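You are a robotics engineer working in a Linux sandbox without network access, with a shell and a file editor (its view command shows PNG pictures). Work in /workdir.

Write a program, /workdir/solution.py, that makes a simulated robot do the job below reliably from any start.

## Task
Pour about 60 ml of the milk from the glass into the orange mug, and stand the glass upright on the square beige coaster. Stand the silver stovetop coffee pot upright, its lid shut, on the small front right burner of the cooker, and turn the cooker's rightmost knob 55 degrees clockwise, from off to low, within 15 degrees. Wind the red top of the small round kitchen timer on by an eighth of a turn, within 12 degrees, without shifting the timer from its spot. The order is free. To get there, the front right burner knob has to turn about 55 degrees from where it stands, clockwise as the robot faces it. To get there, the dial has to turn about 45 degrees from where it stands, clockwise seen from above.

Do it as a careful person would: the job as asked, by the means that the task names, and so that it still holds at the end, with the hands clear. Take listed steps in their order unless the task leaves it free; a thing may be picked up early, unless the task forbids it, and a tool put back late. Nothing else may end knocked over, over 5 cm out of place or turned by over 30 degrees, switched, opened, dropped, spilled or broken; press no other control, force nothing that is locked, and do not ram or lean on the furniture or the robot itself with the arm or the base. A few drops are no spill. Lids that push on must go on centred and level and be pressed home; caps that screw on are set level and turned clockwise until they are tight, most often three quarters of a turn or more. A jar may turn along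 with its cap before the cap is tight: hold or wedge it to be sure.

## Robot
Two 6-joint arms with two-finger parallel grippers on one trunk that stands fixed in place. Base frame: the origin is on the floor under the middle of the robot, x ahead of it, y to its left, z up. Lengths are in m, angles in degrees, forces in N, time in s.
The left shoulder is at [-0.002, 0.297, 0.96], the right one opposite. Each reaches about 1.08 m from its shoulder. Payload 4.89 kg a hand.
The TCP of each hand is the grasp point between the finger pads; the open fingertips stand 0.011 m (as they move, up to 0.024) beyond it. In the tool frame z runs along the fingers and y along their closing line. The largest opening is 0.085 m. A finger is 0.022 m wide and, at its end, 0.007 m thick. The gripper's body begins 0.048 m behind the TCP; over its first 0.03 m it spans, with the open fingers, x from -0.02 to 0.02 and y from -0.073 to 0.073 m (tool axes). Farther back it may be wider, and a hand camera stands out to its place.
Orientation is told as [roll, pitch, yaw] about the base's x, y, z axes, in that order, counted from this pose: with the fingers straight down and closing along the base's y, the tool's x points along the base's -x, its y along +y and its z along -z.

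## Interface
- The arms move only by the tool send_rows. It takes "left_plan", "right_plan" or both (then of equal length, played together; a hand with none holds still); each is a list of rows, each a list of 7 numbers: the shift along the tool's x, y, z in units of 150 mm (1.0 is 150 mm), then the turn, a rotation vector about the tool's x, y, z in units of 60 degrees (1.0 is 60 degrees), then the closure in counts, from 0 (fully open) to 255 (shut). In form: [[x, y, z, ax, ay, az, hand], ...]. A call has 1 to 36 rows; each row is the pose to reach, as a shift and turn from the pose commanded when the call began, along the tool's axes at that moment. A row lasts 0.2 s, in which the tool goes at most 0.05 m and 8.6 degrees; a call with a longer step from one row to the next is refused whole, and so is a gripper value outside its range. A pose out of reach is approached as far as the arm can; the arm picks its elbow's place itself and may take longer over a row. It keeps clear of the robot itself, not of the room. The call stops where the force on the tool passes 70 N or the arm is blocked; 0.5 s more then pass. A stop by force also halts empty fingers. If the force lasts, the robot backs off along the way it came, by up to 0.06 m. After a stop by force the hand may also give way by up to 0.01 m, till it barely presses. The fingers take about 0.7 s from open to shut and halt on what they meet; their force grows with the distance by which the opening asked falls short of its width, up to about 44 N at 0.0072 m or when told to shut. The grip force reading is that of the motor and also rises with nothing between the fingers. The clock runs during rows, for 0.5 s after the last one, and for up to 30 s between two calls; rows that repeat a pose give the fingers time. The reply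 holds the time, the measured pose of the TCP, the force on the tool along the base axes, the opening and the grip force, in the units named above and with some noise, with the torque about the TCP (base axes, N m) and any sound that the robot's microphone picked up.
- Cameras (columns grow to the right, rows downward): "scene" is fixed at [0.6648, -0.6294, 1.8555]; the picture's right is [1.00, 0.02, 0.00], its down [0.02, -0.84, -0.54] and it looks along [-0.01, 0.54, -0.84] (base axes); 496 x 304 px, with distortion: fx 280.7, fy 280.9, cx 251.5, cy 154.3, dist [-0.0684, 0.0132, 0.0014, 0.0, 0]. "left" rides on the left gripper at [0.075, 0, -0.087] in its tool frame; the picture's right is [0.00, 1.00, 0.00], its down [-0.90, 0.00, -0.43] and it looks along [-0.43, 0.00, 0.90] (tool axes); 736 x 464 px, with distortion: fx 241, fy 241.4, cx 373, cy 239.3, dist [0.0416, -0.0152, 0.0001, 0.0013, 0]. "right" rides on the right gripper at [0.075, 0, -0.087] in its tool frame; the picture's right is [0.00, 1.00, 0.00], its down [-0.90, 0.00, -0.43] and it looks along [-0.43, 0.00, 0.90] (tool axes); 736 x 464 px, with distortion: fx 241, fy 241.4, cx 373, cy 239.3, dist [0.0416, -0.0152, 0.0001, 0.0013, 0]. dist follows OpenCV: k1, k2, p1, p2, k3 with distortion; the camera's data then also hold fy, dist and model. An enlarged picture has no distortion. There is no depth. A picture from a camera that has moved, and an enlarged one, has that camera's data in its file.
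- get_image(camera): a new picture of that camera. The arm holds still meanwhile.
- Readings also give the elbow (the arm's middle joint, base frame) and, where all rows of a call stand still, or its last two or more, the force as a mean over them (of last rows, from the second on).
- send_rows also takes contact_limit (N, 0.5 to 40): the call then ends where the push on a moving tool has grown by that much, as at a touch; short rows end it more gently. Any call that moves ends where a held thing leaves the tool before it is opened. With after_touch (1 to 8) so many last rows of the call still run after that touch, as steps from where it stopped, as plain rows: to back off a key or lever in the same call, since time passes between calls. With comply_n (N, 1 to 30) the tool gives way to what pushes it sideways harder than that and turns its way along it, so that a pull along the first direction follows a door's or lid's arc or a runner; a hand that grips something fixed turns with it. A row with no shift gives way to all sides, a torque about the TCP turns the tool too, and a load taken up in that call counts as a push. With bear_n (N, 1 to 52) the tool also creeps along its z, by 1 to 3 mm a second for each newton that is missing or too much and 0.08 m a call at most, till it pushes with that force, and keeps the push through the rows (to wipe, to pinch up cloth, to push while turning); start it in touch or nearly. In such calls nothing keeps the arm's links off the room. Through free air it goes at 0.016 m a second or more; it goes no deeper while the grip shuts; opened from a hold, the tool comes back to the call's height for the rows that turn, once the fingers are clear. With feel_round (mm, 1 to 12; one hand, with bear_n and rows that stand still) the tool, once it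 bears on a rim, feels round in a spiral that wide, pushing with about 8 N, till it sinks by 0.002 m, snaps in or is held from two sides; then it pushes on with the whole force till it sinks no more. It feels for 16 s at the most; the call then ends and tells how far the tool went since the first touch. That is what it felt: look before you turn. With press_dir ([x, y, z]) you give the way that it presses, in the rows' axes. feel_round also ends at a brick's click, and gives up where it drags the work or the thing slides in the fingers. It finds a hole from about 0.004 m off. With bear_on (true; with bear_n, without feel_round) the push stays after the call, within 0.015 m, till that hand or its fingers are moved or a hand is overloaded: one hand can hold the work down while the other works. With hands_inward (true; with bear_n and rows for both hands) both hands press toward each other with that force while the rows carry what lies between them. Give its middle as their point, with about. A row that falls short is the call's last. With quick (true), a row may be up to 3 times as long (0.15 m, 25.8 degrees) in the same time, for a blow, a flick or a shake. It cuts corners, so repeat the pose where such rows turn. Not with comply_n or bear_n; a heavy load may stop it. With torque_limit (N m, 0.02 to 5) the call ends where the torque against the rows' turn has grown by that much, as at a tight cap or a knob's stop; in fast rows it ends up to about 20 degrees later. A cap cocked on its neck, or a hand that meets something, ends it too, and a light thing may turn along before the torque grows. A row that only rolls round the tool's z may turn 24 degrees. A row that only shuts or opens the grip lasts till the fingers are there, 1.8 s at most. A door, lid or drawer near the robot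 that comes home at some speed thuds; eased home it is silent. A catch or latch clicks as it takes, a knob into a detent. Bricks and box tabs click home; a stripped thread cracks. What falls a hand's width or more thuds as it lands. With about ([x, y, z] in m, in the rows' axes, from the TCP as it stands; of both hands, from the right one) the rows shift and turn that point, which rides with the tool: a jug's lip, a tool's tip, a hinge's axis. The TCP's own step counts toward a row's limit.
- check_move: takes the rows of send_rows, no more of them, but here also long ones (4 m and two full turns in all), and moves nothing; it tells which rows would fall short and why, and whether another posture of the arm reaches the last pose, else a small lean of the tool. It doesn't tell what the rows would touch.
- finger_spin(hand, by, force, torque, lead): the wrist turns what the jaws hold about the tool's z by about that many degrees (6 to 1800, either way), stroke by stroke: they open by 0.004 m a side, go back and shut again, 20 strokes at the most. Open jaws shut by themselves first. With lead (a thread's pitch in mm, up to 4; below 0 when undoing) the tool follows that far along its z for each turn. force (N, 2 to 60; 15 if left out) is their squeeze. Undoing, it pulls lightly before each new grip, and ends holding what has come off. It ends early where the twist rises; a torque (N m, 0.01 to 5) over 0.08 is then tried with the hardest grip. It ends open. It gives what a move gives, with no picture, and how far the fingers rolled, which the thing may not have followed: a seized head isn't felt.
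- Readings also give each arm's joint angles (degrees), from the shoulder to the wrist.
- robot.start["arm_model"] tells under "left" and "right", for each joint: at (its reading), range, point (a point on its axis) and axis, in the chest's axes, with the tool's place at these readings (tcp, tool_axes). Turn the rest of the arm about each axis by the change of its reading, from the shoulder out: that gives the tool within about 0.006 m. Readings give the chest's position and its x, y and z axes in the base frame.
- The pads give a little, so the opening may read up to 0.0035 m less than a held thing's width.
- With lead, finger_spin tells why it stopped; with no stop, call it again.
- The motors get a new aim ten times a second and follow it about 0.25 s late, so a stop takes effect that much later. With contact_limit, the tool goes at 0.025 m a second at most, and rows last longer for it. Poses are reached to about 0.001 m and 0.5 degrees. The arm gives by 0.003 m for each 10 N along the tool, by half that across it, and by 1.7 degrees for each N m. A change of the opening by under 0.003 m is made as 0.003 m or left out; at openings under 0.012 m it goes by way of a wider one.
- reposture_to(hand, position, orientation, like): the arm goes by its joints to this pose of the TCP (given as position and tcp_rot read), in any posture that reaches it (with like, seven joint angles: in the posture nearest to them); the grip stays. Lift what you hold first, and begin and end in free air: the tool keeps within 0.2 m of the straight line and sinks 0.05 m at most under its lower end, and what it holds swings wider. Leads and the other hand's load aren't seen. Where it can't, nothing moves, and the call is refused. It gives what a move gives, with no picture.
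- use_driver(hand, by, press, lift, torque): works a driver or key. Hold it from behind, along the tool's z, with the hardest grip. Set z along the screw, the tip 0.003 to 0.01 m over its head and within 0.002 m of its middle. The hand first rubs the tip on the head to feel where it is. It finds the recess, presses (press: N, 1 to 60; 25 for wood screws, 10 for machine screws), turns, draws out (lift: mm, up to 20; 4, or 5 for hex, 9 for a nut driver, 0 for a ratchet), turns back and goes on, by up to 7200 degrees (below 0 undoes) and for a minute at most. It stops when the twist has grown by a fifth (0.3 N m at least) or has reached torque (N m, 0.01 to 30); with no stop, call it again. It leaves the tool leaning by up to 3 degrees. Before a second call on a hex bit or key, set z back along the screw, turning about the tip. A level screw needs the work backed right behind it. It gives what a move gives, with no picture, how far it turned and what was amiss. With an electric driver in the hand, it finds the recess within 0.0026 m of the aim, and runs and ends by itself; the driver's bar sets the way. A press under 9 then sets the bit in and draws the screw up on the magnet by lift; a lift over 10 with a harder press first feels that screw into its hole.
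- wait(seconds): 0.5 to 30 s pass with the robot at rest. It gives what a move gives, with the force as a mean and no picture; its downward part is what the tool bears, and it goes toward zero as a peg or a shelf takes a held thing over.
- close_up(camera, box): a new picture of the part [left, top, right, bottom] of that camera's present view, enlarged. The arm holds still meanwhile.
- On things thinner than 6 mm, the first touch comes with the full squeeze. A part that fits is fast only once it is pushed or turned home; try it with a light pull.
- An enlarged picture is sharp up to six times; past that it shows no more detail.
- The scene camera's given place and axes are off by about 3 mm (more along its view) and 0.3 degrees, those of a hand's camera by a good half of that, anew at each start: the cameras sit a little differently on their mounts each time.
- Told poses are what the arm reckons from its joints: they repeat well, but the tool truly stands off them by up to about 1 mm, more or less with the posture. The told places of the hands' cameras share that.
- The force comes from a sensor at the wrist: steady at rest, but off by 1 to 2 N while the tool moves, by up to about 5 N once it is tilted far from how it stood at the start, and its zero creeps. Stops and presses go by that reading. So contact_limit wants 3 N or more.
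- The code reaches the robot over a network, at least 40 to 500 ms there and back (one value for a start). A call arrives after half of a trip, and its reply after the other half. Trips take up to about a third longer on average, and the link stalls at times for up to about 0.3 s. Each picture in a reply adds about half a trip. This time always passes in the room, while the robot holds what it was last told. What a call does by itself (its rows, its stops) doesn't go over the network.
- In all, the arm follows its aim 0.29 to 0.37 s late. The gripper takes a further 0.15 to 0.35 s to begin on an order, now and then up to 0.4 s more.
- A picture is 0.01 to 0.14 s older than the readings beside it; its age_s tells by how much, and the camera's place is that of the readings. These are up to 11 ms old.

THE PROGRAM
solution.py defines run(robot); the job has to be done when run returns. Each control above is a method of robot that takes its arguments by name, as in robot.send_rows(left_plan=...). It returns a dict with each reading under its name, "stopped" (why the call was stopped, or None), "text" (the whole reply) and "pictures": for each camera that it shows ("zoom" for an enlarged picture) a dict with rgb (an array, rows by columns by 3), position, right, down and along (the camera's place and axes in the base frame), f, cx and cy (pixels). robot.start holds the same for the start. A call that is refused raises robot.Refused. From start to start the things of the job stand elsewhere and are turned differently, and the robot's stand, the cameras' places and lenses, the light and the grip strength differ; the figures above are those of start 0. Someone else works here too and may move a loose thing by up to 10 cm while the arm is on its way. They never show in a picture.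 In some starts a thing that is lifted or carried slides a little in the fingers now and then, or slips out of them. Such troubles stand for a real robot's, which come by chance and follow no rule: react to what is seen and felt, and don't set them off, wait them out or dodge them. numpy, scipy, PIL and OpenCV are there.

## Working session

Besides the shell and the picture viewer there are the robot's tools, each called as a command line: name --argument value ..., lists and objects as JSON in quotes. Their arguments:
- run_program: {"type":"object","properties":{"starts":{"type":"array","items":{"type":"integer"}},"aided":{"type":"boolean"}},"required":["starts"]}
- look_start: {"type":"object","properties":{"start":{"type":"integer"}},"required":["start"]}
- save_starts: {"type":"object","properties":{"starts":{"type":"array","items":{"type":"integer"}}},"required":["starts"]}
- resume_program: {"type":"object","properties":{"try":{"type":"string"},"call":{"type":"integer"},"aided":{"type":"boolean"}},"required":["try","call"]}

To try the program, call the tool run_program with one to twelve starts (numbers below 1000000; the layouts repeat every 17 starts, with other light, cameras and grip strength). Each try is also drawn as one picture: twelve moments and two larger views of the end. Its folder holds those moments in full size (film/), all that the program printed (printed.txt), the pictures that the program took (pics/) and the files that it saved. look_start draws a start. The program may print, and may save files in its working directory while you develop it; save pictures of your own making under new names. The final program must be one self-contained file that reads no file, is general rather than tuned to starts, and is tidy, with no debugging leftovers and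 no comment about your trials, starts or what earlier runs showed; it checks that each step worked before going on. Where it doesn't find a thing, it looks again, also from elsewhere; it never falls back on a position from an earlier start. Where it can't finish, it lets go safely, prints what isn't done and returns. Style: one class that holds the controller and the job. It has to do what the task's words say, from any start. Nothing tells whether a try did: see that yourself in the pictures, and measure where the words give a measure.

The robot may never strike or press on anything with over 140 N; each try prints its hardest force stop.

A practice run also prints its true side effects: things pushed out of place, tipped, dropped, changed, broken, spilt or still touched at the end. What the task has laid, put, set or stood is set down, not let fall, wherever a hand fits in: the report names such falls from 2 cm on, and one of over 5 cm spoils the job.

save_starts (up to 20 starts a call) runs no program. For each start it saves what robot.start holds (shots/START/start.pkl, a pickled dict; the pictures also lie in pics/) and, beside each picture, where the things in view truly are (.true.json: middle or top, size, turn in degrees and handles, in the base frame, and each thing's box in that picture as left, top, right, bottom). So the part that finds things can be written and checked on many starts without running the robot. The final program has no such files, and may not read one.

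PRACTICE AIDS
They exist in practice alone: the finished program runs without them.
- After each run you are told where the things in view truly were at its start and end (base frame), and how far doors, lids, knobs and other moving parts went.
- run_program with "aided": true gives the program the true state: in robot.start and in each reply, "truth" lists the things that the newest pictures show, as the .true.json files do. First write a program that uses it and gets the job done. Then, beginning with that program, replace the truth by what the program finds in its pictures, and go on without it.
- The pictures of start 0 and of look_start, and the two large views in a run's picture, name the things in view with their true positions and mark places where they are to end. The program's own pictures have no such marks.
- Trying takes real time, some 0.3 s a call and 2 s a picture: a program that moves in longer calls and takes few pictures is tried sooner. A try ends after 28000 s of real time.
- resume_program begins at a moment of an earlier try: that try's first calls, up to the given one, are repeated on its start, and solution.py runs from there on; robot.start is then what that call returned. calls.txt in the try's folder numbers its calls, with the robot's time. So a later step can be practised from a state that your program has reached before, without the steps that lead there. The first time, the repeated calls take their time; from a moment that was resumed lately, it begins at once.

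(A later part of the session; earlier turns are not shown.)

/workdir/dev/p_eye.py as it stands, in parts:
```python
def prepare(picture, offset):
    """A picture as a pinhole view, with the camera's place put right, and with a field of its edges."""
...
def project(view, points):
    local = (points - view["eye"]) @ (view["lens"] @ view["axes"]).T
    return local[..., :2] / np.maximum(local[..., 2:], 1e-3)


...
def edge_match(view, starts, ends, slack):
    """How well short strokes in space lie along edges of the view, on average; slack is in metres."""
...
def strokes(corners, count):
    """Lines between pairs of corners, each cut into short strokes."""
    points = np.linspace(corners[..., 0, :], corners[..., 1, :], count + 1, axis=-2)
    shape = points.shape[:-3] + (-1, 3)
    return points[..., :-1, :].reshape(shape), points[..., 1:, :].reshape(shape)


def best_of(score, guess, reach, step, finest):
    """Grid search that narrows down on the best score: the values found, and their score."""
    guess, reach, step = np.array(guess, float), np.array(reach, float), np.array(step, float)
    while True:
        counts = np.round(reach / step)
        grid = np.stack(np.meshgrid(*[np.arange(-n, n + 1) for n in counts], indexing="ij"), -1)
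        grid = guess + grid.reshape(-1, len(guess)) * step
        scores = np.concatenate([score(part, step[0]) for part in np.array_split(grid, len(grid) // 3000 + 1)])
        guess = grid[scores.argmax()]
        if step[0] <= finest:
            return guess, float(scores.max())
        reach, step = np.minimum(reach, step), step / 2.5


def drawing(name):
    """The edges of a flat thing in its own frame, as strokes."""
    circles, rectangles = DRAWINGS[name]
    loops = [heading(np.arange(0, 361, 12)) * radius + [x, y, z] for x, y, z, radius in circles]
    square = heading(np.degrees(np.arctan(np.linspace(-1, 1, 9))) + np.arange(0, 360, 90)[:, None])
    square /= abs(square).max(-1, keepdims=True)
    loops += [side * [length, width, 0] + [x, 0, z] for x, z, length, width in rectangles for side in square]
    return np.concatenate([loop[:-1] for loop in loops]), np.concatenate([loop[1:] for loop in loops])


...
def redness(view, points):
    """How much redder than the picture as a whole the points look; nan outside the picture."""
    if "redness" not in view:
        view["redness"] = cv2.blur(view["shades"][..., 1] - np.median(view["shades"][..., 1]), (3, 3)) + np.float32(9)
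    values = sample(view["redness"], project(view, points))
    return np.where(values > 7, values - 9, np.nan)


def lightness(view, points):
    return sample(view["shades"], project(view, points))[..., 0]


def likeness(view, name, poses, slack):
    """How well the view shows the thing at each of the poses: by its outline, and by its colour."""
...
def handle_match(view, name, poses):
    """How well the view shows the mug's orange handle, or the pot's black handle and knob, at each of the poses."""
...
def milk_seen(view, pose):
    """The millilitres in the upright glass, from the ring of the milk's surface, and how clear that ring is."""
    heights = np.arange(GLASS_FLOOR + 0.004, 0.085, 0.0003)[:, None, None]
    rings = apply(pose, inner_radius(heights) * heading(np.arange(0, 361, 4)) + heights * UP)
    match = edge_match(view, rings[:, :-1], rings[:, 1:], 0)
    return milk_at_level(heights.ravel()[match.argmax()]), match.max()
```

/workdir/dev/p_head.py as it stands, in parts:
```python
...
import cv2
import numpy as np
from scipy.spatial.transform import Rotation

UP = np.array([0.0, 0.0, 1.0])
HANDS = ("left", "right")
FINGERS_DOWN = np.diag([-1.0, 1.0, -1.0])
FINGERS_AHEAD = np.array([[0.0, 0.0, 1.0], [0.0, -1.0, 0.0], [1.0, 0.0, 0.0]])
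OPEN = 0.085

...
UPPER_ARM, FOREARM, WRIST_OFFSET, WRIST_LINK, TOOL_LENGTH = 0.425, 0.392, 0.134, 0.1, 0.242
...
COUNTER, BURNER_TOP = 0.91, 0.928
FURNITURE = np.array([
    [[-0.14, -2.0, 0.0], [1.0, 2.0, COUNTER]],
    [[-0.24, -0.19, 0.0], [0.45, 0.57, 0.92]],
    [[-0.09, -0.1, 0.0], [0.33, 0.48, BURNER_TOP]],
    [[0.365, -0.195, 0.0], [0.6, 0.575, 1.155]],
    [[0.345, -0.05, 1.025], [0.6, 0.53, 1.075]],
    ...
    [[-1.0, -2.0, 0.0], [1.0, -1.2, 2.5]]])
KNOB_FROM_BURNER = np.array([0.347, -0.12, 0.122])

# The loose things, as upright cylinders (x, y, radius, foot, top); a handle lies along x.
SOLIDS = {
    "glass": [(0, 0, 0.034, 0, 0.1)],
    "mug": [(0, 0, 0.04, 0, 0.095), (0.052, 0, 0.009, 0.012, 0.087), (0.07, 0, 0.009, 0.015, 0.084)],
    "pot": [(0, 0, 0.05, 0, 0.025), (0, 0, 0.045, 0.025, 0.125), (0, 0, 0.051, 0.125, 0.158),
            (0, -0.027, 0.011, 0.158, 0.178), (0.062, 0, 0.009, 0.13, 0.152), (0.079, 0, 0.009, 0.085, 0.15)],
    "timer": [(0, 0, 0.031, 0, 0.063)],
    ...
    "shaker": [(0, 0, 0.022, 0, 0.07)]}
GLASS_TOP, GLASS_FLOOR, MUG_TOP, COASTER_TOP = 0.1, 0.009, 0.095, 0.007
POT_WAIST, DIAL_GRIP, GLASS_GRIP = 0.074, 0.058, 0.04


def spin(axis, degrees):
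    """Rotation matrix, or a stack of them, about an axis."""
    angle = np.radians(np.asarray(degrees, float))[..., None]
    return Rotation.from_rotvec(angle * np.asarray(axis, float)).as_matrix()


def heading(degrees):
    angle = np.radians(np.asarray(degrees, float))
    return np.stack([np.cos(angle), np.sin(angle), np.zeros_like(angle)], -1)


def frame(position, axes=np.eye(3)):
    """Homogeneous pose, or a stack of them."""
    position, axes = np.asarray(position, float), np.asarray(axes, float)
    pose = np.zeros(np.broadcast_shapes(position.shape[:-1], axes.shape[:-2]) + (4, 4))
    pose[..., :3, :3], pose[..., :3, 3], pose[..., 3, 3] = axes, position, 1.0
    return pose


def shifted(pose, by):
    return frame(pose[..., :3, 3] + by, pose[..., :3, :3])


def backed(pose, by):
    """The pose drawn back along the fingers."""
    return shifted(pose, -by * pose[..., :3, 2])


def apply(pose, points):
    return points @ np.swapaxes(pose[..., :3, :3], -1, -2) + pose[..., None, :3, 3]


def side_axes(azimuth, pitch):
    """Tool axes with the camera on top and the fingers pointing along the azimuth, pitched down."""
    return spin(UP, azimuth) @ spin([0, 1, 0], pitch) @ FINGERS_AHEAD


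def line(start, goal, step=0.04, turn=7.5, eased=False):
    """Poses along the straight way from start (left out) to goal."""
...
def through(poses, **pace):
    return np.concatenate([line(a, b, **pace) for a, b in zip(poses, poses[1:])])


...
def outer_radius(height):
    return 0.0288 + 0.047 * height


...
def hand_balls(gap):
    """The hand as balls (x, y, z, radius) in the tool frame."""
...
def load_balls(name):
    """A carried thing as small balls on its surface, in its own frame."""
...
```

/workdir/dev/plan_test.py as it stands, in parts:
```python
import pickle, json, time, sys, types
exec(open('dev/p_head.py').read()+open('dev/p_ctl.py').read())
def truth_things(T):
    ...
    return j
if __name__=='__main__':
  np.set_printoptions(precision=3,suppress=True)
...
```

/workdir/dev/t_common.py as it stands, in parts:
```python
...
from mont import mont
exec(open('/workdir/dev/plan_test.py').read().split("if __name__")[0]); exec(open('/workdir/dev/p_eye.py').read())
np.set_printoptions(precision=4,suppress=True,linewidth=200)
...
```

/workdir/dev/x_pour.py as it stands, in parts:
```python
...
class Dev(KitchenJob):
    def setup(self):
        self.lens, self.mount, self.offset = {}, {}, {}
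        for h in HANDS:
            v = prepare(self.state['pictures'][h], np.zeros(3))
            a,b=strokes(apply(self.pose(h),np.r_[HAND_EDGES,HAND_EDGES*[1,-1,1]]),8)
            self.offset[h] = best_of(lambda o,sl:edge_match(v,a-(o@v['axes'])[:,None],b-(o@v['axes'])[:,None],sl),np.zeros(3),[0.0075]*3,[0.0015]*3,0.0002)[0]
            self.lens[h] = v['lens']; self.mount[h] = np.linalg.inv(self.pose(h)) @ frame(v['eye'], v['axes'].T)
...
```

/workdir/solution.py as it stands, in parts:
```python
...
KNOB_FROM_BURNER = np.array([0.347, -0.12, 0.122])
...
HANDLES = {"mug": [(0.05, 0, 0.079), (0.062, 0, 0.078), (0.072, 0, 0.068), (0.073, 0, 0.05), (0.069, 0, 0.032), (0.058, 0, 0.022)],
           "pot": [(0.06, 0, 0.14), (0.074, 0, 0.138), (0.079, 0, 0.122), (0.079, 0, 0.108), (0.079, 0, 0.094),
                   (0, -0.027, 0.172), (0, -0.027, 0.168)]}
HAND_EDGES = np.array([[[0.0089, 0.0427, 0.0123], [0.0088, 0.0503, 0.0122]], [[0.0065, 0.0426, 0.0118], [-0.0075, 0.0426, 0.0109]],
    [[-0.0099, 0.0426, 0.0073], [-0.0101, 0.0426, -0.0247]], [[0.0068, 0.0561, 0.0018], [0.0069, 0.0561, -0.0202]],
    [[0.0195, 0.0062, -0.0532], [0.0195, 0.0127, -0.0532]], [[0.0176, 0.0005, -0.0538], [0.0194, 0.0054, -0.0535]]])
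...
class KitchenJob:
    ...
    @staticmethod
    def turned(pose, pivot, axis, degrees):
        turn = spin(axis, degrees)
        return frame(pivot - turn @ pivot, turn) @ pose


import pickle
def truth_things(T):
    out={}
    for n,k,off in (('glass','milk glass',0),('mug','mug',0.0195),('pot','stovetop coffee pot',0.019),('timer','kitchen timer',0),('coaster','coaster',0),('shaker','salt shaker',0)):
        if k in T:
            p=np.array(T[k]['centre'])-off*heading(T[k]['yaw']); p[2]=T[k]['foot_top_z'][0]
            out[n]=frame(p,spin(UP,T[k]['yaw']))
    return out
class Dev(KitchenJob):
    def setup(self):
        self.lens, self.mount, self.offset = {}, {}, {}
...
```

View /tmp/m.png

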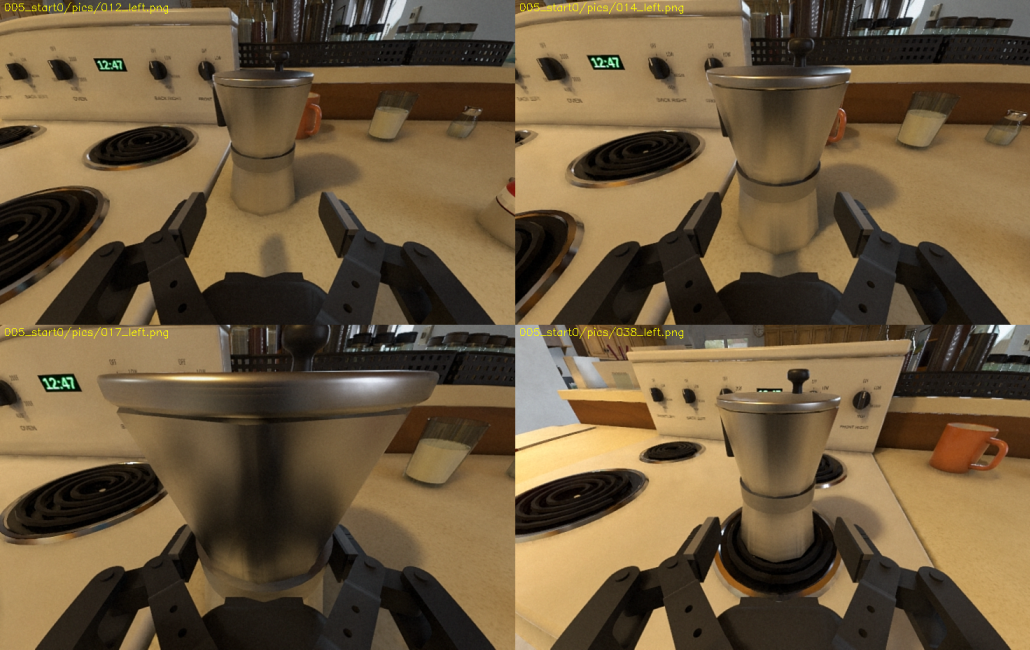

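```bash
cd /workdir; python3 - <<'E'
s=open('dev/p_eye.py').read()
a=s.index('def best_of('); b=s.index('def drawing(')
s=s[:a]+'''def peaks(score, guess, reach, step, count):
    """The highest local peaks of a score on a grid round a guess: their values, and their scores."""
    counts = np.round(np.divide(reach, step))
    grid = guess + step * np.stack(np.meshgrid(*[np.arange(-n, n + 1) for n in counts], indexing="ij"), -1)
    flat = grid.reshape(-1, len(guess))
    scores = np.concatenate([score(part, step[0]) for part in np.array_split(flat, len(flat) // 3000 + 1)])
    tops = np.flatnonzero(maximum_filter(scores.reshape(grid.shape[:-1]), 3).ravel() == scores)
    tops = tops[np.argsort(-scores[tops])[:count]]
    return flat[tops], scores[tops]


def best_of(score, guess, reach, step, finest=0.0004):
    """Narrows down on each of the highest peaks of a score: the best values found, and their score."""
    found = []
    for values, best in zip(*peaks(score, guess, reach, np.array(step), 6)):
        fine = np.array(step)
        while fine[0] > finest:
            (values,), (best,) = peaks(score, values, np.minimum(reach, fine), fine / 2.5, 1)
            fine = fine / 2.5
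        found.append((values, best))
    return max(found, key=lambda pair: pair[1])


'''+s[b:]
s+='''

def timer_side(view, pose):
    """The timer's side unrolled, degree by degree: the scale on its top, and the azimuth of its mark (None if hidden)."""
    around = heading(np.arange(360))
    toward = view["eye"] - pose[:3, 3] - 0.031 * around - 0.04 * UP
    facing = (toward * around).sum(1) > 0.15 * np.linalg.norm(toward, axis=1)
    scale = lightness(view, pose[:3, 3] + 0.031 * around + np.linspace(0.037, 0.049, 25)[:, None, None] * UP)
    scale = (scale - gaussian_filter1d(scale, 6, mode="wrap")) * facing
    red = redness(view, pose[:3, 3] + 0.031 * around + np.linspace(0.025, 0.031, 7)[:, None, None] * UP).mean(0)
    red = np.nan_to_num(red - np.maximum(np.roll(red, 8), np.roll(red, -8))) * facing
    return scale, (gaussian_filter1d(red, 2, mode="wrap").argmax() if red.max() > 0.2 else None)


def timer_wound(before, after):
    """The degrees by which the top has turned clockwise on its base between two such sights; None if that is unclear."""
    turns = np.arange(-10, 71)
    first, second = before[0], np.array([np.roll(after[0], turn, 1) for turn in turns])
    power = (first ** 2 * (second != 0)).sum((1, 2)) * (second ** 2 * (first != 0)).sum((1, 2))
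    match = (first * second).sum((1, 2)) / np.sqrt(power + 1e-6)
    base = 0 if None in (before[1], after[1]) else (before[1] - after[1] + 180) % 360 - 180
    return turns[match.argmax()] - base if match.max() > 0.4 else None
'''
open('dev/p_eye.py','w').write(s)
s=open('dev/p_head.py').read()
s=s.replace("import numpy as np\n","import numpy as np\nfrom scipy.ndimage import gaussian_filter1d, maximum_filter\n")
s=s.replace('HANDS = ("left", "right")\n','HANDS = ("left", "right")\nCAMERAS = (*HANDS, "scene")\n')
s=s.replace("UP = np.array([0.0, 0.0, 1.0])\n","AHEAD, LEFT, UP = np.eye(3)\n")
s=s.replace("(0.052, 0, 0.009, 0.012, 0.087), (0.07, 0, 0.009, 0.015, 0.084)","(0.052, 0, 0.011, 0.012, 0.087), (0.068, 0, 0.013, 0.015, 0.084)")
s=s.replace("KNOB_FROM_BURNER = np.array([0.347, -0.12, 0.122])\n","""KNOB_FROM_BURNER = np.array([0.347, -0.12, 0.122])
KNOB_AXES = np.array([UP, LEFT, -AHEAD]).T
WORKTOP_MIDDLE, WORKTOP_REACH = np.array([0.145, -0.55]), np.array([0.285, 0.38])
""")
s=s.replace("""GLASS_TOP, GLASS_FLOOR, MUG_TOP, COASTER_TOP = 0.1, 0.009, 0.095, 0.007
POT_WAIST, DIAL_GRIP, GLASS_GRIP = 0.074, 0.058, 0.04
""","""GLASS_TOP, GLASS_FLOOR, MUG_TOP, COASTER_TOP = 0.1, 0.009, 0.095, 0.007

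# Side grasps: height over the foot, reach past the axis, and the pitches of the fingers to choose from.
SIDE_GRASPS = {"pot": (0.074, 0.004, (8,)), "glass": (0.04, 0.0, (14, 22))}
WIDTHS = {"pot": 0.0815, "glass": 0.0635, "knob": 0.0112, "timer": 0.0617}
DIAL_GRIP, KNOB_GAP = 0.058, 0.035
""")
s=s.replace('''def side_axes(''','''def turned(pose, pivot, axis, degrees):
    turn = spin(axis, degrees)
    return frame(pivot - turn @ pivot, turn) @ pose


def apart(first, second):
    """The level distance between two poses."""
    return np.linalg.norm(first[..., :2, 3] - second[..., :2, 3], axis=-1)


def azimuth_of(vector):
    return np.degrees(np.arctan2(vector[..., 1], vector[..., 0]))


def side_axes(''')
open('dev/p_head.py','w').write(s)
E
cat > dev/p_ctl.py <<'E'


class KitchenJob:
    """Controller for the two arms, and the job that they do."""

    def __init__(self, robot):
        self.robot = robot
        self.state = robot.start
        self.gap = {hand: OPEN for hand in HANDS}
        self.cameras = {}
        self.burner = None
        self.things = {}
        self.held = {}
        self.least_room = 0.0
        self.milk_at_first = self.milk = None
        self.knob_at = self.wound = 0.0

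    # ---------------------------------------------------------------- moving

    def pose(self, hand):
        turn = Rotation.from_euler("xyz", self.state[hand + "_tcp_rot"], degrees=True)
        return frame(self.state[hand + "_position"], turn.as_matrix() @ FINGERS_DOWN)

    def sideways(self, hand):
        """Whether the wrist is in its posture for side grasps, and not in that for grasps from above."""
        return self.state[hand + "_joint angles"][5] < 0

    def follow(self, hand, poses, **options):
        """Plays the poses, a row each. Returns whether a touch that was asked for ended them."""
        for part in np.array_split(poses, (len(poses) + 35) // 36):
            steps = np.linalg.inv(self.pose(hand)) @ part
            turns = np.degrees(Rotation.from_matrix(steps[:, :3, :3]).as_rotvec())
            closure = np.full(len(steps), round(255 * (1 - self.gap[hand] / OPEN)))
            rows = np.c_[steps[:, :3, 3] / 0.15, turns / 60, closure].tolist()
            self.state = self.robot.send_rows(**{hand + "_plan": rows}, **options)
            if self.state["stopped"] and "contact_limit" in options:
                return True
            if self.state["stopped"]:
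                raise RuntimeError(self.state["stopped"])
        return False

    def move(self, hand, *poses, **pace):
        self.follow(hand, through([self.pose(hand), *poses], **pace))

    def feel(self, hand, goal):
        """Creeps to a pose. Returns whether a touch ended the move."""
        return self.follow(hand, line(self.pose(hand), goal, step=0.004), contact_limit=4)

    def set_gap(self, hand, gap):
        self.gap[hand] = gap
        self.follow(hand, self.pose(hand)[None])

    def grips(self, hand, name):
        return abs(self.state[hand + "_finger_gap"] - WIDTHS[name]) < (0.003 if name == "pot" else 0.005)

    def weigh(self, hand):
        """The downward force on the resting tool."""
        self.state = self.robot.wait(seconds=0.8)
        return -self.state[hand + "_mean force"][2]

    def travel(self, hand, goal):
        """Goes to a pose by a way that is clear of everything known."""
        room, stations = self.route(hand, self.pose(hand), goal, sideways=self.sideways(hand))
        if room < 0:
            raise RuntimeError(f"the {hand} arm has no clear way")
        self.move(hand, *stations, **(dict(step=0.03, turn=7.0, eased=True) if hand in self.held else {}))
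        if np.linalg.norm((self.pose(hand) - goal)[:3, 3]) > 0.01:
            raise RuntimeError(f"the {hand} arm fell short")

    @staticmethod
    def rest_pose(hand, sideways):
        """A pose in free air; the one with the fingers down overlooks the worktop."""
        side = 1 if hand == "left" else -1
        if sideways:
            return frame([0.56, 0.42 * side, 1.24], side_axes(-12 * side, 25))
        return frame([0.45, 0.22 * side - 0.05, 1.3], spin(LEFT, -28) @ FINGERS_DOWN)

    def rest(self, hand, sideways=False):
        """Takes the hand to free air, and there into the wanted posture."""
        here = self.rest_pose(hand, self.sideways(hand))
        if abs(self.pose(hand) - here).max() > 0.02:
            self.travel(hand, here)
        if self.sideways(hand) != sideways:
            goal = self.rest_pose(hand, sideways)
            joints = self.arm(hand, goal[None], sideways)[0][0]
            angles = Rotation.from_matrix(goal[:3, :3] @ FINGERS_DOWN).as_euler("xyz", degrees=True)
            self.state = self.robot.reposture_to(hand=hand, position=goal[:3, 3].tolist(), orientation=angles.tolist(),
                                                 like=np.insert(joints, 2, 0.0).tolist())
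            if self.state["stopped"] or self.sideways(hand) != sideways:
                raise RuntimeError(f"the {hand} arm did not change its posture")

    # ------------------------------------------------------- keeping clear

    def arm(self, hand, poses, sideways):
        """For each tool pose: the joint angles, the degrees left to a limit, and the arm as balls."""
        model = self.robot.start["arm_model"][hand]
        side = 1 if hand == "left" else -1
        base = np.array(model["point"][0]) + self.robot.start["chest position"]
        tool_x, tool_z = poses[:, :3, 0], poses[:, :3, 2]
        wrist = poses[:, :3, 3] - TOOL_LENGTH * tool_z - base
        span = np.hypot(wrist[:, 0], wrist[:, 1])
        pan = azimuth_of(wrist) + side * np.degrees(np.arcsin(np.minimum(WRIST_OFFSET / span, 1)))
        out, inward = heading(pan), heading(pan - 90 * side)
        bend = np.arccos(np.clip((tool_z * inward).sum(1), -1, 1)) * (-1 if sideways else 1)
        dip = np.arctan2(-(tool_z * out).sum(1) * np.sign(bend), -tool_z[:, 2] * np.sign(bend))
        link = np.cos(dip)[:, None] * out - np.sin(dip)[:, None] * UP
        joint = wrist - WRIST_LINK * link
        ahead, above = (joint * out).sum(1), joint[:, 2]
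        cosine = (ahead ** 2 + above ** 2 - UPPER_ARM ** 2 - FOREARM ** 2) / (2 * UPPER_ARM * FOREARM)
        flex = np.arccos(np.clip(cosine, -1, 1))
        lean = np.arctan2(ahead, above) - np.arctan2(FOREARM * np.sin(flex), UPPER_ARM + FOREARM * np.cos(flex))
        roll = np.arctan2(side * (np.cross(tool_z, link) * tool_x).sum(1), -(link * tool_x).sum(1))
        angles = np.c_[-side * pan, np.degrees(np.c_[lean, flex, lean + flex - dip, bend, roll])]
        angles[:, 3] = (angles[:, 3] + 76) % 360 - 76
        low, high = np.delete(model["range"], 2, 0).T
        slack = np.c_[angles - low - 2, high - angles - 2, angles[:, 2] - 8, 74 - abs(abs(angles[:, 4]) - 90),
                      1000 * (span - WRIST_OFFSET - 0.025)].min(1)
        elbow = UPPER_ARM * (np.sin(lean)[:, None] * out + np.cos(lean)[:, None] * UP)
        fore = joint - 0.127 * inward
        links = [(0.138 * inward, elbow + 0.138 * inward, 0.058, 8), (-0.15 * UP + 0 * out, 0 * out, 0.07, 2),
                 (elbow + 0.007 * inward, fore, 0.045, 9), (fore - 0.02 * inward, joint, 0.043, 4),
                 (joint, wrist + 0.015 * link, 0.043, 4), (wrist - 0.02 * tool_z, wrist + 0.09 * tool_z, 0.042, 4)]
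        centres = np.concatenate([np.linspace(a, b, count, axis=1) for a, b, _, count in links], 1) + base
        return angles, slack, centres, np.concatenate([[radius] * count for _, _, radius, count in links])

    def body(self, hand, poses, sideways, gap):
        """Arm and hand as balls, and the room that is left to the arm's own limits and links."""
        _, slack, arm, arm_radii = self.arm(hand, poses, sideways)
        fingers = hand_balls(gap)
        centres = np.concatenate([arm, apply(poses, fingers[:, :3])], 1)
        radii = np.r_[arm_radii, fingers[:, 3]]
        room = 0.002 * slack
        for first, second in ((slice(0, 10), slice(23, 35)), (slice(10, 22), slice(31, 33))):
            between = np.linalg.norm(centres[:, first, None] - centres[:, None, second], axis=-1)
            room = np.minimum(room, (between - radii[first, None] - radii[second]).min((1, 2)))
        return centres, radii, room

    def standing(self):
        carried = [name for name, _ in self.held.values()]
        return [name for name in self.things if name not in carried]

    def solids(self, names):
        """The named things as rows of (x, y, radius, foot, top) in the base frame."""
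        rows = [np.zeros((0, 5))]
        for name in names:
            parts, pose = np.array(SOLIDS[name], float), self.things[name]
            rows.append(np.c_[apply(pose, parts[:, :3] * [1, 1, 0])[:, :2], parts[:, 2], parts[:, 3:] + pose[2, 3]])
        return np.concatenate(rows)

    @staticmethod
    def from_solids(centres, radii, solids):
        least = np.ones(len(centres))
        for x, y, radius, foot, top in solids:
            beside = np.hypot(centres[..., 0] - x, centres[..., 1] - y) - radius
            over = np.maximum(centres[..., 2] - top, foot - centres[..., 2])
            between = np.hypot(np.maximum(beside, 0), np.maximum(over, 0)) + np.minimum(np.maximum(beside, over), 0)
            least = np.minimum(least, (between - radii).min(1))
        return least

    def from_furniture(self, centres, radii, boxes):
        least = np.ones(len(centres))
        for low, high in boxes + self.burner * [1, 1, 0]:
            outside = np.maximum(low - centres, centres - high)
            between = np.linalg.norm(np.maximum(outside, 0), axis=-1) + np.minimum(outside.max(-1), 0)
            least = np.minimum(least, (between - radii).min(1))
        return least

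    def clearance(self, hand, poses, sideways=True, load=None, gap=None, ignore=(), landing=False, at_panel=False):
        """The room left round the arm at each pose, in metres.

        load is a thing's name and its pose in the tool frame; a gap stands for an empty hand. Of the things in ignore
        only the handles count. landing lets the load meet its support, at_panel the fingers the cooker's panel.
        """
        if gap is None:
            load = load or self.held.get(hand)
            gap = WIDTHS[load[0]] if load else max(self.gap[hand], KNOB_GAP)
        centres, radii, room = self.body(hand, poses, sideways, gap)
        names = [name for name in self.standing() if not (load and name == load[0])]
        handles = [self.solids([name])[[part[0] > 0 for part in SOLIDS[name]]] for name in names if name in ignore]
        names = [name for name in names if name not in ignore]
        room = np.minimum(room, self.from_solids(centres, radii, np.concatenate([self.solids(names), *handles])))
        boxes = np.delete(FURNITURE, [3, 4], 0) if at_panel else FURNITURE
        room = np.minimum(room, self.from_furniture(centres, radii, boxes))
        other = HANDS[hand == "left"]
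        there, sizes, _ = self.body(other, self.pose(other)[None], self.sideways(other), OPEN)
        between = np.linalg.norm(centres[:, 6::2, None] - there[0, 6::2], axis=-1)
        room = np.minimum(room, (between - radii[6::2, None] - sizes[6::2]).min((1, 2)) - 0.02)
        if load:
            balls = load_balls(load[0])
            centres = apply(poses @ load[1], balls[:, :3])
            solids = self.solids([name for name in names if not (landing and name == "coaster")])
            room = np.minimum(room, self.from_solids(centres, balls[:, 3], solids))
            room = np.minimum(room, self.from_furniture(centres, balls[:, 3], FURNITURE[3 if landing else 0:]))
        return room

    def route(self, hand, start, goal, **how):
        """The lowest way between two poses that gains good room soon after its ends: its least room, and its stations."""
        ends = self.clearance(hand, np.array([start, goal]), **how) - 0.002
        ways = [[goal]]
        for height in np.arange(0.08, 0.38, 0.02):
            if COUNTER + height > min(start[2, 3], goal[2, 3]):
                first, last = (shifted(pose, UP * max(COUNTER + height - pose[2, 3], 0)) for pose in (start, goal))
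                ways.append([first, last, goal])
        for way in ways[:0:-3]:
            middle = line(way[0], way[1], step=0.01)
            ways += [[way[0], shifted(middle[len(middle) // 2], by * AHEAD), *way[1:]] for by in (0.1, -0.1)]
        best = (-np.inf, -1.0, None)
        for way in ways:
            poses = through([start, *way], step=0.02)
            room = self.clearance(hand, poses, **how)
            away = apart(poses[:, None], np.array([start, goal]))
            spare = (room - np.minimum((ends + 0.3 * away).min(1), 0.022)).min()
            if spare > best[0]:
                best = (spare, room.min(), way)
            if spare >= 0:
                break
        return best[1:]

    # -------------------------------------------------------------- planning

    def choose(self, hand, entries, rooms, costs, what, start=None, **how):
        """The index of the roomiest cheap candidate whose entry pose can be got to."""
        sideways = how.get("sideways", True)
        if start is None:
            start = self.pose(hand) if self.sideways(hand) == sideways else self.rest_pose(hand, sideways)
        order = np.argsort(np.exp(-np.clip(rooms, -0.05, 1) / 0.012) + costs)
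        for index in order[rooms[order] > self.least_room][:10]:
            if self.route(hand, start, entries[index], **how)[0] > 0.002:
                return index
        raise RuntimeError(f"the {hand} arm has no room to {what}")

    def bearing(self, hand, point):
        """The azimuth in which the arm reaches most easily for a point."""
        return azimuth_of(point - self.robot.start["arm_model"][hand]["point"][0])

    def grasp_pose(self, name, axes):
        height, past, _ = SIDE_GRASPS[name]
        return frame(self.things[name][:3, 3] + height * UP + past * axes[..., 2], axes)

    def plan_grasp(self, hand, name):
        """The best tool axes for a side grasp."""
        turns, pitches = (grid.ravel() for grid in np.meshgrid(np.arange(-85, 86, 5.0), SIDE_GRASPS[name][2]))
        axes = side_axes(self.bearing(hand, self.things[name][:3, 3]) + turns, pitches)
        grasps = self.grasp_pose(name, axes)
        rooms = [self.clearance(hand, backed(grasps, by), gap=OPEN, ignore=[name]) for by in (0, 0.025, 0.05, 0.08, 0.12)]
        costs = 0.0015 * abs(turns) + 0.03 * pitches
        return axes[self.choose(hand, backed(grasps, 0.12), np.min(rooms, 0), costs, f"take the {name}", gap=OPEN)]

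    def plan_set_down(self, hand, load, spot, start=None):
        """The best tool pose for standing the load on a spot."""
        poses = frame(spot, spin(UP, np.arange(0, 360, 5.0))) @ np.linalg.inv(load[1])
        off = abs((azimuth_of(poses[:, :3, 2]) - self.bearing(hand, spot) + 180) % 360 - 180)
        poses, off = poses[off < 95], off[off < 95]
        rooms = [self.clearance(hand, shifted(poses, UP * by), load=load, landing=True) for by in (0, 0.03)]
        rooms += [self.clearance(hand, backed(poses, by), gap=OPEN, ignore=[load[0]]) for by in (0, 0.04, 0.08, 0.12)]
        return poses[self.choose(hand, shifted(poses, UP * 0.025), np.min(rooms, 0), 0.0015 * off,
                                 f"set down the {load[0]}", start, load=load)]

    def pour_poses(self, grip, azimuth, towards, tilts, onset):
        """Tool poses that bring the glass to the mug and tip it toward an azimuth, its lip as low as it can be."""
        way, held = heading(towards), np.linalg.inv(grip)
        upright = spin(UP, azimuth - azimuth_of(held[:3, 2]))
        steps = np.arange(0, 101, 2.0)
        axes = spin(np.cross(UP, way), steps) @ upright
        lip = upright.T @ way * outer_radius(GLASS_TOP) + UP * GLASS_TOP
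        short = 0.012 + 0.1 * np.clip(1 - steps / (onset - 12), 0, 1)
        spots = self.things["mug"][:3, 3] + UP * (MUG_TOP + 0.012) - short[:, None] * way
        balls = np.r_[np.c_[apply(grip, load_balls("glass")[:, :3]), load_balls("glass")[:, 3]], hand_balls(WIDTHS["glass"])]
        centres, keep = apply(frame(spots - axes @ lip, axes) @ held, balls[:, :3]), balls[:, 3] + 0.006
        lift = np.zeros(len(steps))
        for x, y, radius, _, top in self.solids(["mug"]):
            beside = np.maximum(np.hypot(centres[..., 0] - x, centres[..., 1] - y) - radius, 0)
            need = top + np.sqrt(np.maximum(keep ** 2 - beside ** 2, 0)) - centres[..., 2]
            lift = np.maximum(lift, np.where(beside < keep, need, 0).max(1))
        lift = np.maximum.accumulate(np.maximum(lift, 0.025 * (steps < 10))[::-1])[::-1]
        spots = np.column_stack([np.interp(tilts, steps, column) for column in (spots + lift[:, None] * UP).T])
        axes = spin(np.cross(UP, way), tilts) @ upright
        return frame(spots - axes @ lip, axes) @ held, np.interp(onset, steps, lift)

    def plan_pour(self, hand, grip, onset, end, start=None):
        """The best tool azimuth and direction for pouring."""
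        easy = self.bearing(hand, self.things["mug"][:3, 3])
        turns, sides = (grid.ravel() for grid in np.meshgrid(np.arange(-50, 51, 10.0), np.r_[30:91:10, -90:-29:10]))
        options = np.c_[easy + turns, easy + turns + sides]
        plans = [self.pour_poses(grip, *option, np.linspace(0, end, 8), onset) for option in options]
        poses, lifts = (np.array(part) for part in zip(*plans))
        rooms = self.clearance(hand, poses.reshape(-1, 4, 4), load=("glass", grip), ignore=["mug"])
        costs = 0.001 * abs(turns) + 25 * lifts + 0.002 * abs(abs(sides) - 45)
        return options[self.choose(hand, poses[:, 0], rooms.reshape(len(options), -1).min(1), costs,
                                   "pour", start, load=("glass", grip))]

    @staticmethod
    def knob_pose(knob, pitch, turn):
        """The tool pose that holds the knob's bar when that has turned so far."""
        axes = side_axes(0, pitch)
        back = 0.024 + 0.011 * np.tan(np.radians(pitch))
        return turned(frame(knob + 0.0115 * AHEAD - back * axes[:, 2], axes), knob, AHEAD, turn)

    def plan_knob(self, hand, knob):
        """The best pitch of the fingers for turning the knob."""
        pitches = np.arange(0, 33, 8.0)
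        poses = np.array([self.knob_pose(knob, pitch, np.arange(0, 61, 15)) for pitch in pitches])
        rooms = np.array([self.clearance(hand, np.r_[turning, backed(turning, 0.06)], gap=KNOB_GAP, at_panel=True).min()
                          for turning in poses])
        return pitches[self.choose(hand, backed(poses[:, 0], 0.06), rooms, 0.008 * pitches, "turn the knob", gap=KNOB_GAP)]

    def dial_pose(self, yaw):
        return frame(self.things["timer"][:3, 3] + DIAL_GRIP * UP, spin(UP, yaw) @ FINGERS_DOWN)

    def plan_dial(self, hand, wanted, turn):
        """The yaw of the hand, near the wanted one, from which it can turn the timer's top."""
        yaws = np.arange(-180, 180, 10.0)
        rooms = [self.clearance(hand, backed(self.dial_pose(yaws - turn * share), by), False, gap=OPEN, ignore=["timer"])
                 for share in (0, 0.33, 0.67, 1) for by in (0, 0.08)]
        return yaws[self.choose(hand, backed(self.dial_pose(yaws), 0.08), np.min(rooms, 0), 0.002 * abs(yaws - wanted),
                                "wind the timer", sideways=False, gap=OPEN)]
E
cat > dev/p_see.py <<'E'

    # ---------------------------------------------------------------- seeing

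    def calibrate(self):
        """Notes each camera's lens and mount; the fingers in its picture tell how far off a hand's camera sits."""
        for camera in CAMERAS:
            view, error = prepare(self.robot.start["pictures"][camera], np.zeros(3)), np.zeros(3)
            mount = frame(view["eye"], view["axes"].T)
            if camera in HANDS:
                edges = strokes(apply(self.pose(camera), np.r_[HAND_EDGES, HAND_EDGES * [1, -1, 1]]), 8)
                found, match = best_of(lambda errors, slack: edge_match(
                    view, *(points - (errors @ view["axes"])[:, None] for points in edges), slack),
                    error, [0.0075] * 3, [0.0015] * 3, 0.0002)
                error = found if match > 0.4 else error
                mount = np.linalg.inv(self.pose(camera)) @ mount
            self.cameras[camera] = (mount, view["lens"], view["shades"].shape[1::-1], error)

    def look(self, camera, middle, reach):
        """An enlarged view of a box in space; None if the camera does not show its middle."""
        mount, lens, size, error = self.cameras[camera]
        place = self.pose(camera) @ mount if camera in HANDS else mount
        corners = middle + reach * np.array([[x, y, z] for x in (0, -1, 1) for y in (0, -1, 1) for z in (0, -1, 1)])
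        pixels = project({"eye": place[:3, 3], "axes": place[:3, :3].T, "lens": lens}, corners)
        box = np.clip(np.r_[pixels.min(0), pixels.max(0)], 0, size * 2).astype(int)
        if (box[2:] - box[:2]).min() < 20 or abs(pixels[0] / size - 0.5).max() > 0.6:
            return None
        return prepare(self.robot.close_up(camera=camera, box=box.tolist())["pictures"]["zoom"], error)

    def look_at(self, camera, name, pose):
        parts = np.array(SOLIDS[name])
        width, height = (parts[:, 0] + parts[:, 2]).max(), parts[:, 4].max()
        return self.look(camera, pose[:3, 3] + height / 2 * pose[:3, 2], np.array([width, width, height / 2]) + 0.012)

    def overview(self, middle, reach):
        """A part of the worktop as each camera shows it."""
        views = {camera: self.look(camera, np.r_[middle, COUNTER + 0.05], np.r_[reach + 0.03, 0.07]) for camera in CAMERAS}
        return {camera: view for camera, view in views.items() if view}

    def find_cooker(self):
        """Finds the front right burner by the pattern of all four."""
        views = [prepare(self.robot.get_image(camera=hand)["pictures"][hand], self.cameras[hand][3]) for hand in HANDS]
        views.append(prepare(self.robot.start["pictures"]["scene"], np.zeros(3)))
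        found, match = best_of(lambda places, slack: sum(
            share * likeness(view, "cooker", frame(places), slack) for share, view in zip((0.5, 0.3, 0.2), views)),
            [0.6, 0.3, BURNER_TOP], [0.3, 0.4, 0], [0.008] * 3)
        if match < 0.15:
            raise RuntimeError("the cooker was not found")
        self.burner = found

    def fit(self, name, views, pose, reach, rise=0.0):
        """The upright pose near the given one at which the views show a thing best, and how well they do."""
        def poses(values):
            return frame(values[..., :3], spin(UP, values[..., 3]))

        values, match = best_of(
            lambda values, slack: np.mean([likeness(view, name, poses(values), slack) for view in views], 0),
            np.r_[pose[:3, 3], azimuth_of(pose[:3, 0])], [reach, reach, rise, 12 * (name == "coaster")], [0.002] * 3 + [3])
        return poses(values), match

    def confirm(self, name, pose, views):
        """Looks closely at a likely place of a thing, and notes the thing if it is there."""
        close = []
        for camera in sorted(views, key=lambda key: (key == "scene", -likeness(views[key], name, pose[None], 0.006)[0])):
            close.append(self.look_at(camera, name, pose))
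            found, match = self.fit(name, close[-1:], pose, 0.01) if close[-1] else (None, 0)
            if match > SURE:
                if name in HANDLES:
                    turns = frame(found[:3, 3], spin(UP, np.arange(0, 360, 3)))
                    found = turns[sum(handle_match(view, name, turns) for view in [*views.values(), *close] if view).argmax()]
                self.things[name] = found
                return True
        return False

    def find(self, name, views, middle, reach):
        """Searches a part of the worktop for a thing. A known thing keeps its place unless it is seen at another."""
        known = self.things.get(name)
        others = self.solids([other for other in self.standing() if other != name and {other, name} != {"glass", "coaster"}])

        def score(values, slack):
            poses = frame(values[:, :3], spin(UP, values[:, 3]))
            free = self.from_solids(values[:, None, :3] + 0.003 * UP, 0, others * [1, 1, 1, 1, 9]) > 0.5 * SOLIDS[name][0][2]
            return free * np.mean([likeness(view, name, poses, slack) for view in views.values()], 0)

        guess = np.r_[middle, COUNTER if known is None else known[2, 3], 0]
        for values, match in zip(*peaks(score, guess, np.r_[reach, 0, 45 * (name == "coaster")], np.array([0.006] * 3 + [15]), 4)):
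            pose = frame(values[:3], spin(UP, values[3]))
            if known is not None and (apart(pose, known) < 0.011 or match < 0.1):
                return
            if self.confirm(name, pose, views):
                return

    def survey(self, names=tuple(SOLIDS)):
        """Finds what is not known yet, from one lookout after another, till the named things are."""
        for shift in ([0, 0, 0], [0.12, -0.13, -0.04], [0.12, 0.1, -0.04], [-0.06, -0.06, -0.06]):
            if self.burner is not None and all(name in self.things for name in names):
                break
            for hand in HANDS[::1 if shift[1] > 0 else -1]:
                if self.burner is not None:
                    self.rest(hand)
            for hand in HANDS[::1 if shift[1] > 0 else -1]:
                self.move(hand, shifted(self.rest_pose(hand, False), shift))
            if self.burner is None:
                self.find_cooker()
            middle = self.burner[:2] + WORKTOP_MIDDLE
            views = self.overview(middle, WORKTOP_REACH)
            for name in ("timer", "mug", "pot", "glass", "coaster", "shaker"):
                if name not in self.things:
                    self.find(name, views, middle, WORKTOP_REACH)

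    def watch(self):
        """Looks the worktop over for things that have been moved, and returns their names."""
        before = dict(self.things)
        views = self.overview(self.burner[:2] + WORKTOP_MIDDLE + [0, 0.1], WORKTOP_REACH + [0, 0.1])
        for name in self.standing():
            self.find(name, views, before[name][:2, 3], np.array([0.126, 0.126]))
        return [name for name in before if apart(before[name], self.things[name]) > 0.008]

    def spot(self, hand, name, sure=SURE):
        """Measures a thing from close by with the hand's own camera. Returns that view, or None if it is not there."""
        view = self.look_at(hand, name, self.things[name])
        pose, match = self.fit(name, [view], self.things[name], 0.014, 0.004) if view else (None, 0)
        if match < sure:
            return None
        self.things[name] = pose
        return view

    def check_load(self, hand):
        """Makes sure that the load is still held; of the glass it notes how it sits and how much milk is in it."""
        name, grip = self.held[hand]
        if not self.grips(hand, name):
            raise RuntimeError(f"the {name} slipped out of the fingers")
        view = self.look_at(hand, name, self.pose(hand) @ grip)

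        def poses(values):
            return frame(np.zeros(3), spin(LEFT, values[..., 3])) @ grip @ frame(values[..., :3])

        def score(values, slack):
            return likeness(view, name, self.pose(hand) @ poses(values), slack)

        values, match = best_of(score, np.zeros(4), [0.002, 0.002, 0.002, 1], [0.001, 0.001, 0.001, 1])
        slid, better = best_of(score, np.zeros(4), [0.008, 0.008, 0.02, 14], [0.002, 0.002, 0.002, 2])
        if better > max(match + 0.05, 0.3):
            values = slid
        self.held[hand] = (name, poses(values))
        return view

    def note_milk(self, view, pose):
        milk, match = milk_seen(view, pose)
        if match < 0.15:
            return
        self.milk = milk
        if self.milk_at_first is None:
            self.milk_at_first = milk

    def read_knob(self, hand, knob):
        """Notes the knob's angle, clockwise from off, and returns where the middle of its bar is."""
        view = self.look(hand, knob, np.full(3, 0.03))
        values, match = best_of(
            lambda values, slack: likeness(view, "knob", frame(values[:, :3], spin(AHEAD, values[:, 3]) @ KNOB_AXES), slack),
            np.r_[knob, 70], [0.006, 0.012, 0.012, 85], [0.002, 0.002, 0.002, 5])
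        if match < SURE:
            raise RuntimeError("the knob was not recognised")
        self.knob_at = values[3]
        return values[:3]
E
sed -i 's/^OPEN = 0.085/OPEN = 0.085\nSURE = 0.33/' dev/p_head.py
```

```text
(no output)
```

```bash
cd /workdir; cat > dev/fake.py <<'E'
"""Kinematic stand-in for the robot: exercises planning and job logic, vision stubbed by the saved truth."""
import pickle, json, time, sys, types, io, contextlib
exec(open('/workdir/solution.py').read().split('\n# DEV')[0])
np.set_printoptions(precision=3,suppress=True,linewidth=200)
def truth_things(T):
    out={}
    for n,k,off in (('glass','milk glass',0),('mug','mug',0.0195),('pot','stovetop coffee pot',0.019),('timer','kitchen timer',0),('coaster','coaster',0),('shaker','salt shaker',0)):
        if k in T:
            p=np.array(T[k]['centre'])-off*heading(T[k]['yaw']); p[2]=T[k]['foot_top_z'][0]
            out[n]=frame(p,spin(UP,T[k]['yaw']))
    return out
def layout(s):
    d=pickle.load(open(f'/workdir/shots/{s}/start.pkl','rb')); T={}
    for c in ['scene','left','right']:
        for t in json.load(open(f'/workdir/shots/{s}/pics/000_{c}.true.json'))['things']: T.setdefault(t['name'],t)
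    th=truth_things(T)
    try: th.setdefault('shaker',frame([*json.load(open('/workdir/dev/shakers.json'))[str(s)],COUNTER]))
    except Exception: pass
    return d,th,np.array(T['front right burner']['top'])
class Fake:
    class Refused(Exception): pass
    def __init__(s,start):
        s.start=start; s.st={k:v for k,v in start.items() if k!='pictures'}; s.st['stopped']=None; s.t=0; s.log=[]
    def put(s,h,P,side):
        s.st[h+'_position']=P[:3,3].copy(); s.st[h+'_tcp_rot']=Rotation.from_matrix(P[:3,:3]@FINGERS_DOWN).as_euler('xyz',degrees=True)
        s.st[h+'_joint angles']=[0,0,0,0,0,-90 if side else 90,0]
    def send_rows(s,left_plan=None,right_plan=None,contact_limit=None,bear_n=None):
        h='left' if left_plan else 'right'; R=np.array(left_plan or right_plan); j=s.job
        assert len(R)<=36
        P=j.pose(h)@frame(R[:,:3]*0.15,Rotation.from_rotvec(np.radians(R[:,3:6]*60)).as_matrix())
        Q=np.r_[j.pose(h)[None],P]; D=np.linalg.inv(Q[:-1])@Q[1:]
        if np.linalg.norm(D[:,:3,3],axis=1).max()>0.05 or np.degrees(Rotation.from_matrix(D[:,:3,:3]).magnitude()).max()>8.6: raise ValueError('long row')
        slack=j.arm(h,P,j.sideways(h))[1].min()
        if slack<-1: s.log.append(f'slack {slack:.0f}')
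        s.t+=0.2*len(R)+0.7; s.put(h,P[-1],j.sideways(h)); gap=OPEN*(1-R[-1,6]/255)
        for n,p in [*j.real.items(),('knob',frame(j.burner+KNOB_FROM_BURNER))] if j.burner is not None else []:
            if n in WIDTHS and apart(p,P[-1])<0.02: gap=max(gap,WIDTHS[n])
        if h in j.held: gap=WIDTHS[j.held[h][0]] if R[-1,6]>200 else gap; j.real[j.held[h][0]]=P[-1]@j.held[h][1]
        s.st[h+'_finger_gap']=gap; s.st=dict(s.st); return s.st
    def wait(s,seconds): s.t+=seconds; s.st['left_mean force']=s.st['right_mean force']=[0,0,0]; return s.st
    def reposture_to(s,hand,position,orientation,like):
        s.t+=4; s.put(hand,frame(position,Rotation.from_euler('xyz',orientation,degrees=True).as_matrix()@FINGERS_DOWN),like[5]<0); return s.st
class Stub(KitchenJob):
    def calibrate(s): pass
    def find_cooker(s): s.burner=s.B
    def overview(s): return {}
    def find(s,name,*a):
        if name in s.real: s.things[name]=s.upright(name,s.real[name][:2,3],azimuth_of(s.real[name][:3,0]))
    def confirm(s,name,*a): return True
    def spot(s,hand,name):
        if name=='glass': s.milk.append(130 if s.milk_at_first is None else 70)
        return 1
    def check_load(s,hand):
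        if s.held[hand][0]=='glass': s.spot(hand,'glass')
        return False
    def read_knob(s,hand,knob): s.knob_at=55 if hasattr(s,'kk') else 0; s.kk=1; return knob
    def choose(s,hand,entries,rooms,costs,what,*a,**k):
        i=super().choose(hand,entries,rooms,costs,what,*a,**k); s.notes[what]=f'{hand[0]}{rooms[i]*1000:.0f}'; return i
    def plan_pour(s,hand,grip,onset,end,start=None):
        o=super().plan_pour(hand,grip,onset,end,start); s.notes['gamma']=f'{o[1]-o[0]:.0f} lift {s.pour_poses(grip,*o,np.array([0.]),onset)[1]*1000:.0f}'; return o
    def travel(s,hand,goal):
        r=s.route(hand,s.pose(hand),goal,sideways=s.sideways(hand))[0]; s.notes['way']=min(s.notes.get('way',99),round(r*1000)); super().travel(hand,goal)
timer_side=lambda *a:(0,1); timer_wound=lambda *a:None
def go(s,change=None):
    d,th,B=layout(s); r=Fake(d); j=Stub(r); r.job=j; j.state=r.st; j.real=th; j.B=B; j.notes={}
    if change: change(j)
    t=time.time(); out=io.StringIO()
    with contextlib.redirect_stdout(out):
        try: j.work()
        except RuntimeError as e: print('GIVE UP',e)
    return j,out.getvalue().split('\n')[:-1],r,time.time()-t
if __name__=='__main__':
    for s in map(int,sys.argv[1:] or range(17)):
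        j,out,r,t=go(s); print(s,list(j.left_to_do()),f'sim {r.t:.0f} cpu {t:.0f}',' '.join(f"{k.replace('the ','').replace(' ','_')}:{v}" for k,v in j.notes.items()),r.log,out,flush=True)
E
python3 dev/fake.py 0 1 2 2>&1 | tail -30
```

```text
0 ['the milk is not poured', 'the glass is not on the coaster'] sim 188 cpu 5 way:24 take_pot:l26 set_down_pot:l31 take_glass:r19 set_down_glass:r19 pour:r4 gamma:90 lift 53 turn_knob:l29 wind_timer:r41 [] ['Trouble: the right arm has no room to pour and the left arm has no room to take the glass.', 'Trouble: the right arm has no room to pour and the left arm has no room to take the glass.', 'Trouble: the right arm has no room to pour and the left arm has no room to take the glass.', 'Trouble: the right arm has no room to pour.', 'Trouble: the right arm has no room to pour.', 'Trouble: the right arm has no room to pour.']
1 [] sim 149 cpu 2 way:23 take_pot:l17 set_down_pot:l31 take_glass:r19 set_down_glass:r24 pour:r52 gamma:70 lift 13 turn_knob:l35 wind_timer:r46 [] []
2 [] sim 154 cpu 2 way:24 take_pot:l31 set_down_pot:l31 take_glass:r19 set_down_glass:r24 pour:r46 gamma:-70 lift 13 turn_knob:l29 wind_timer:r46 [] []
```

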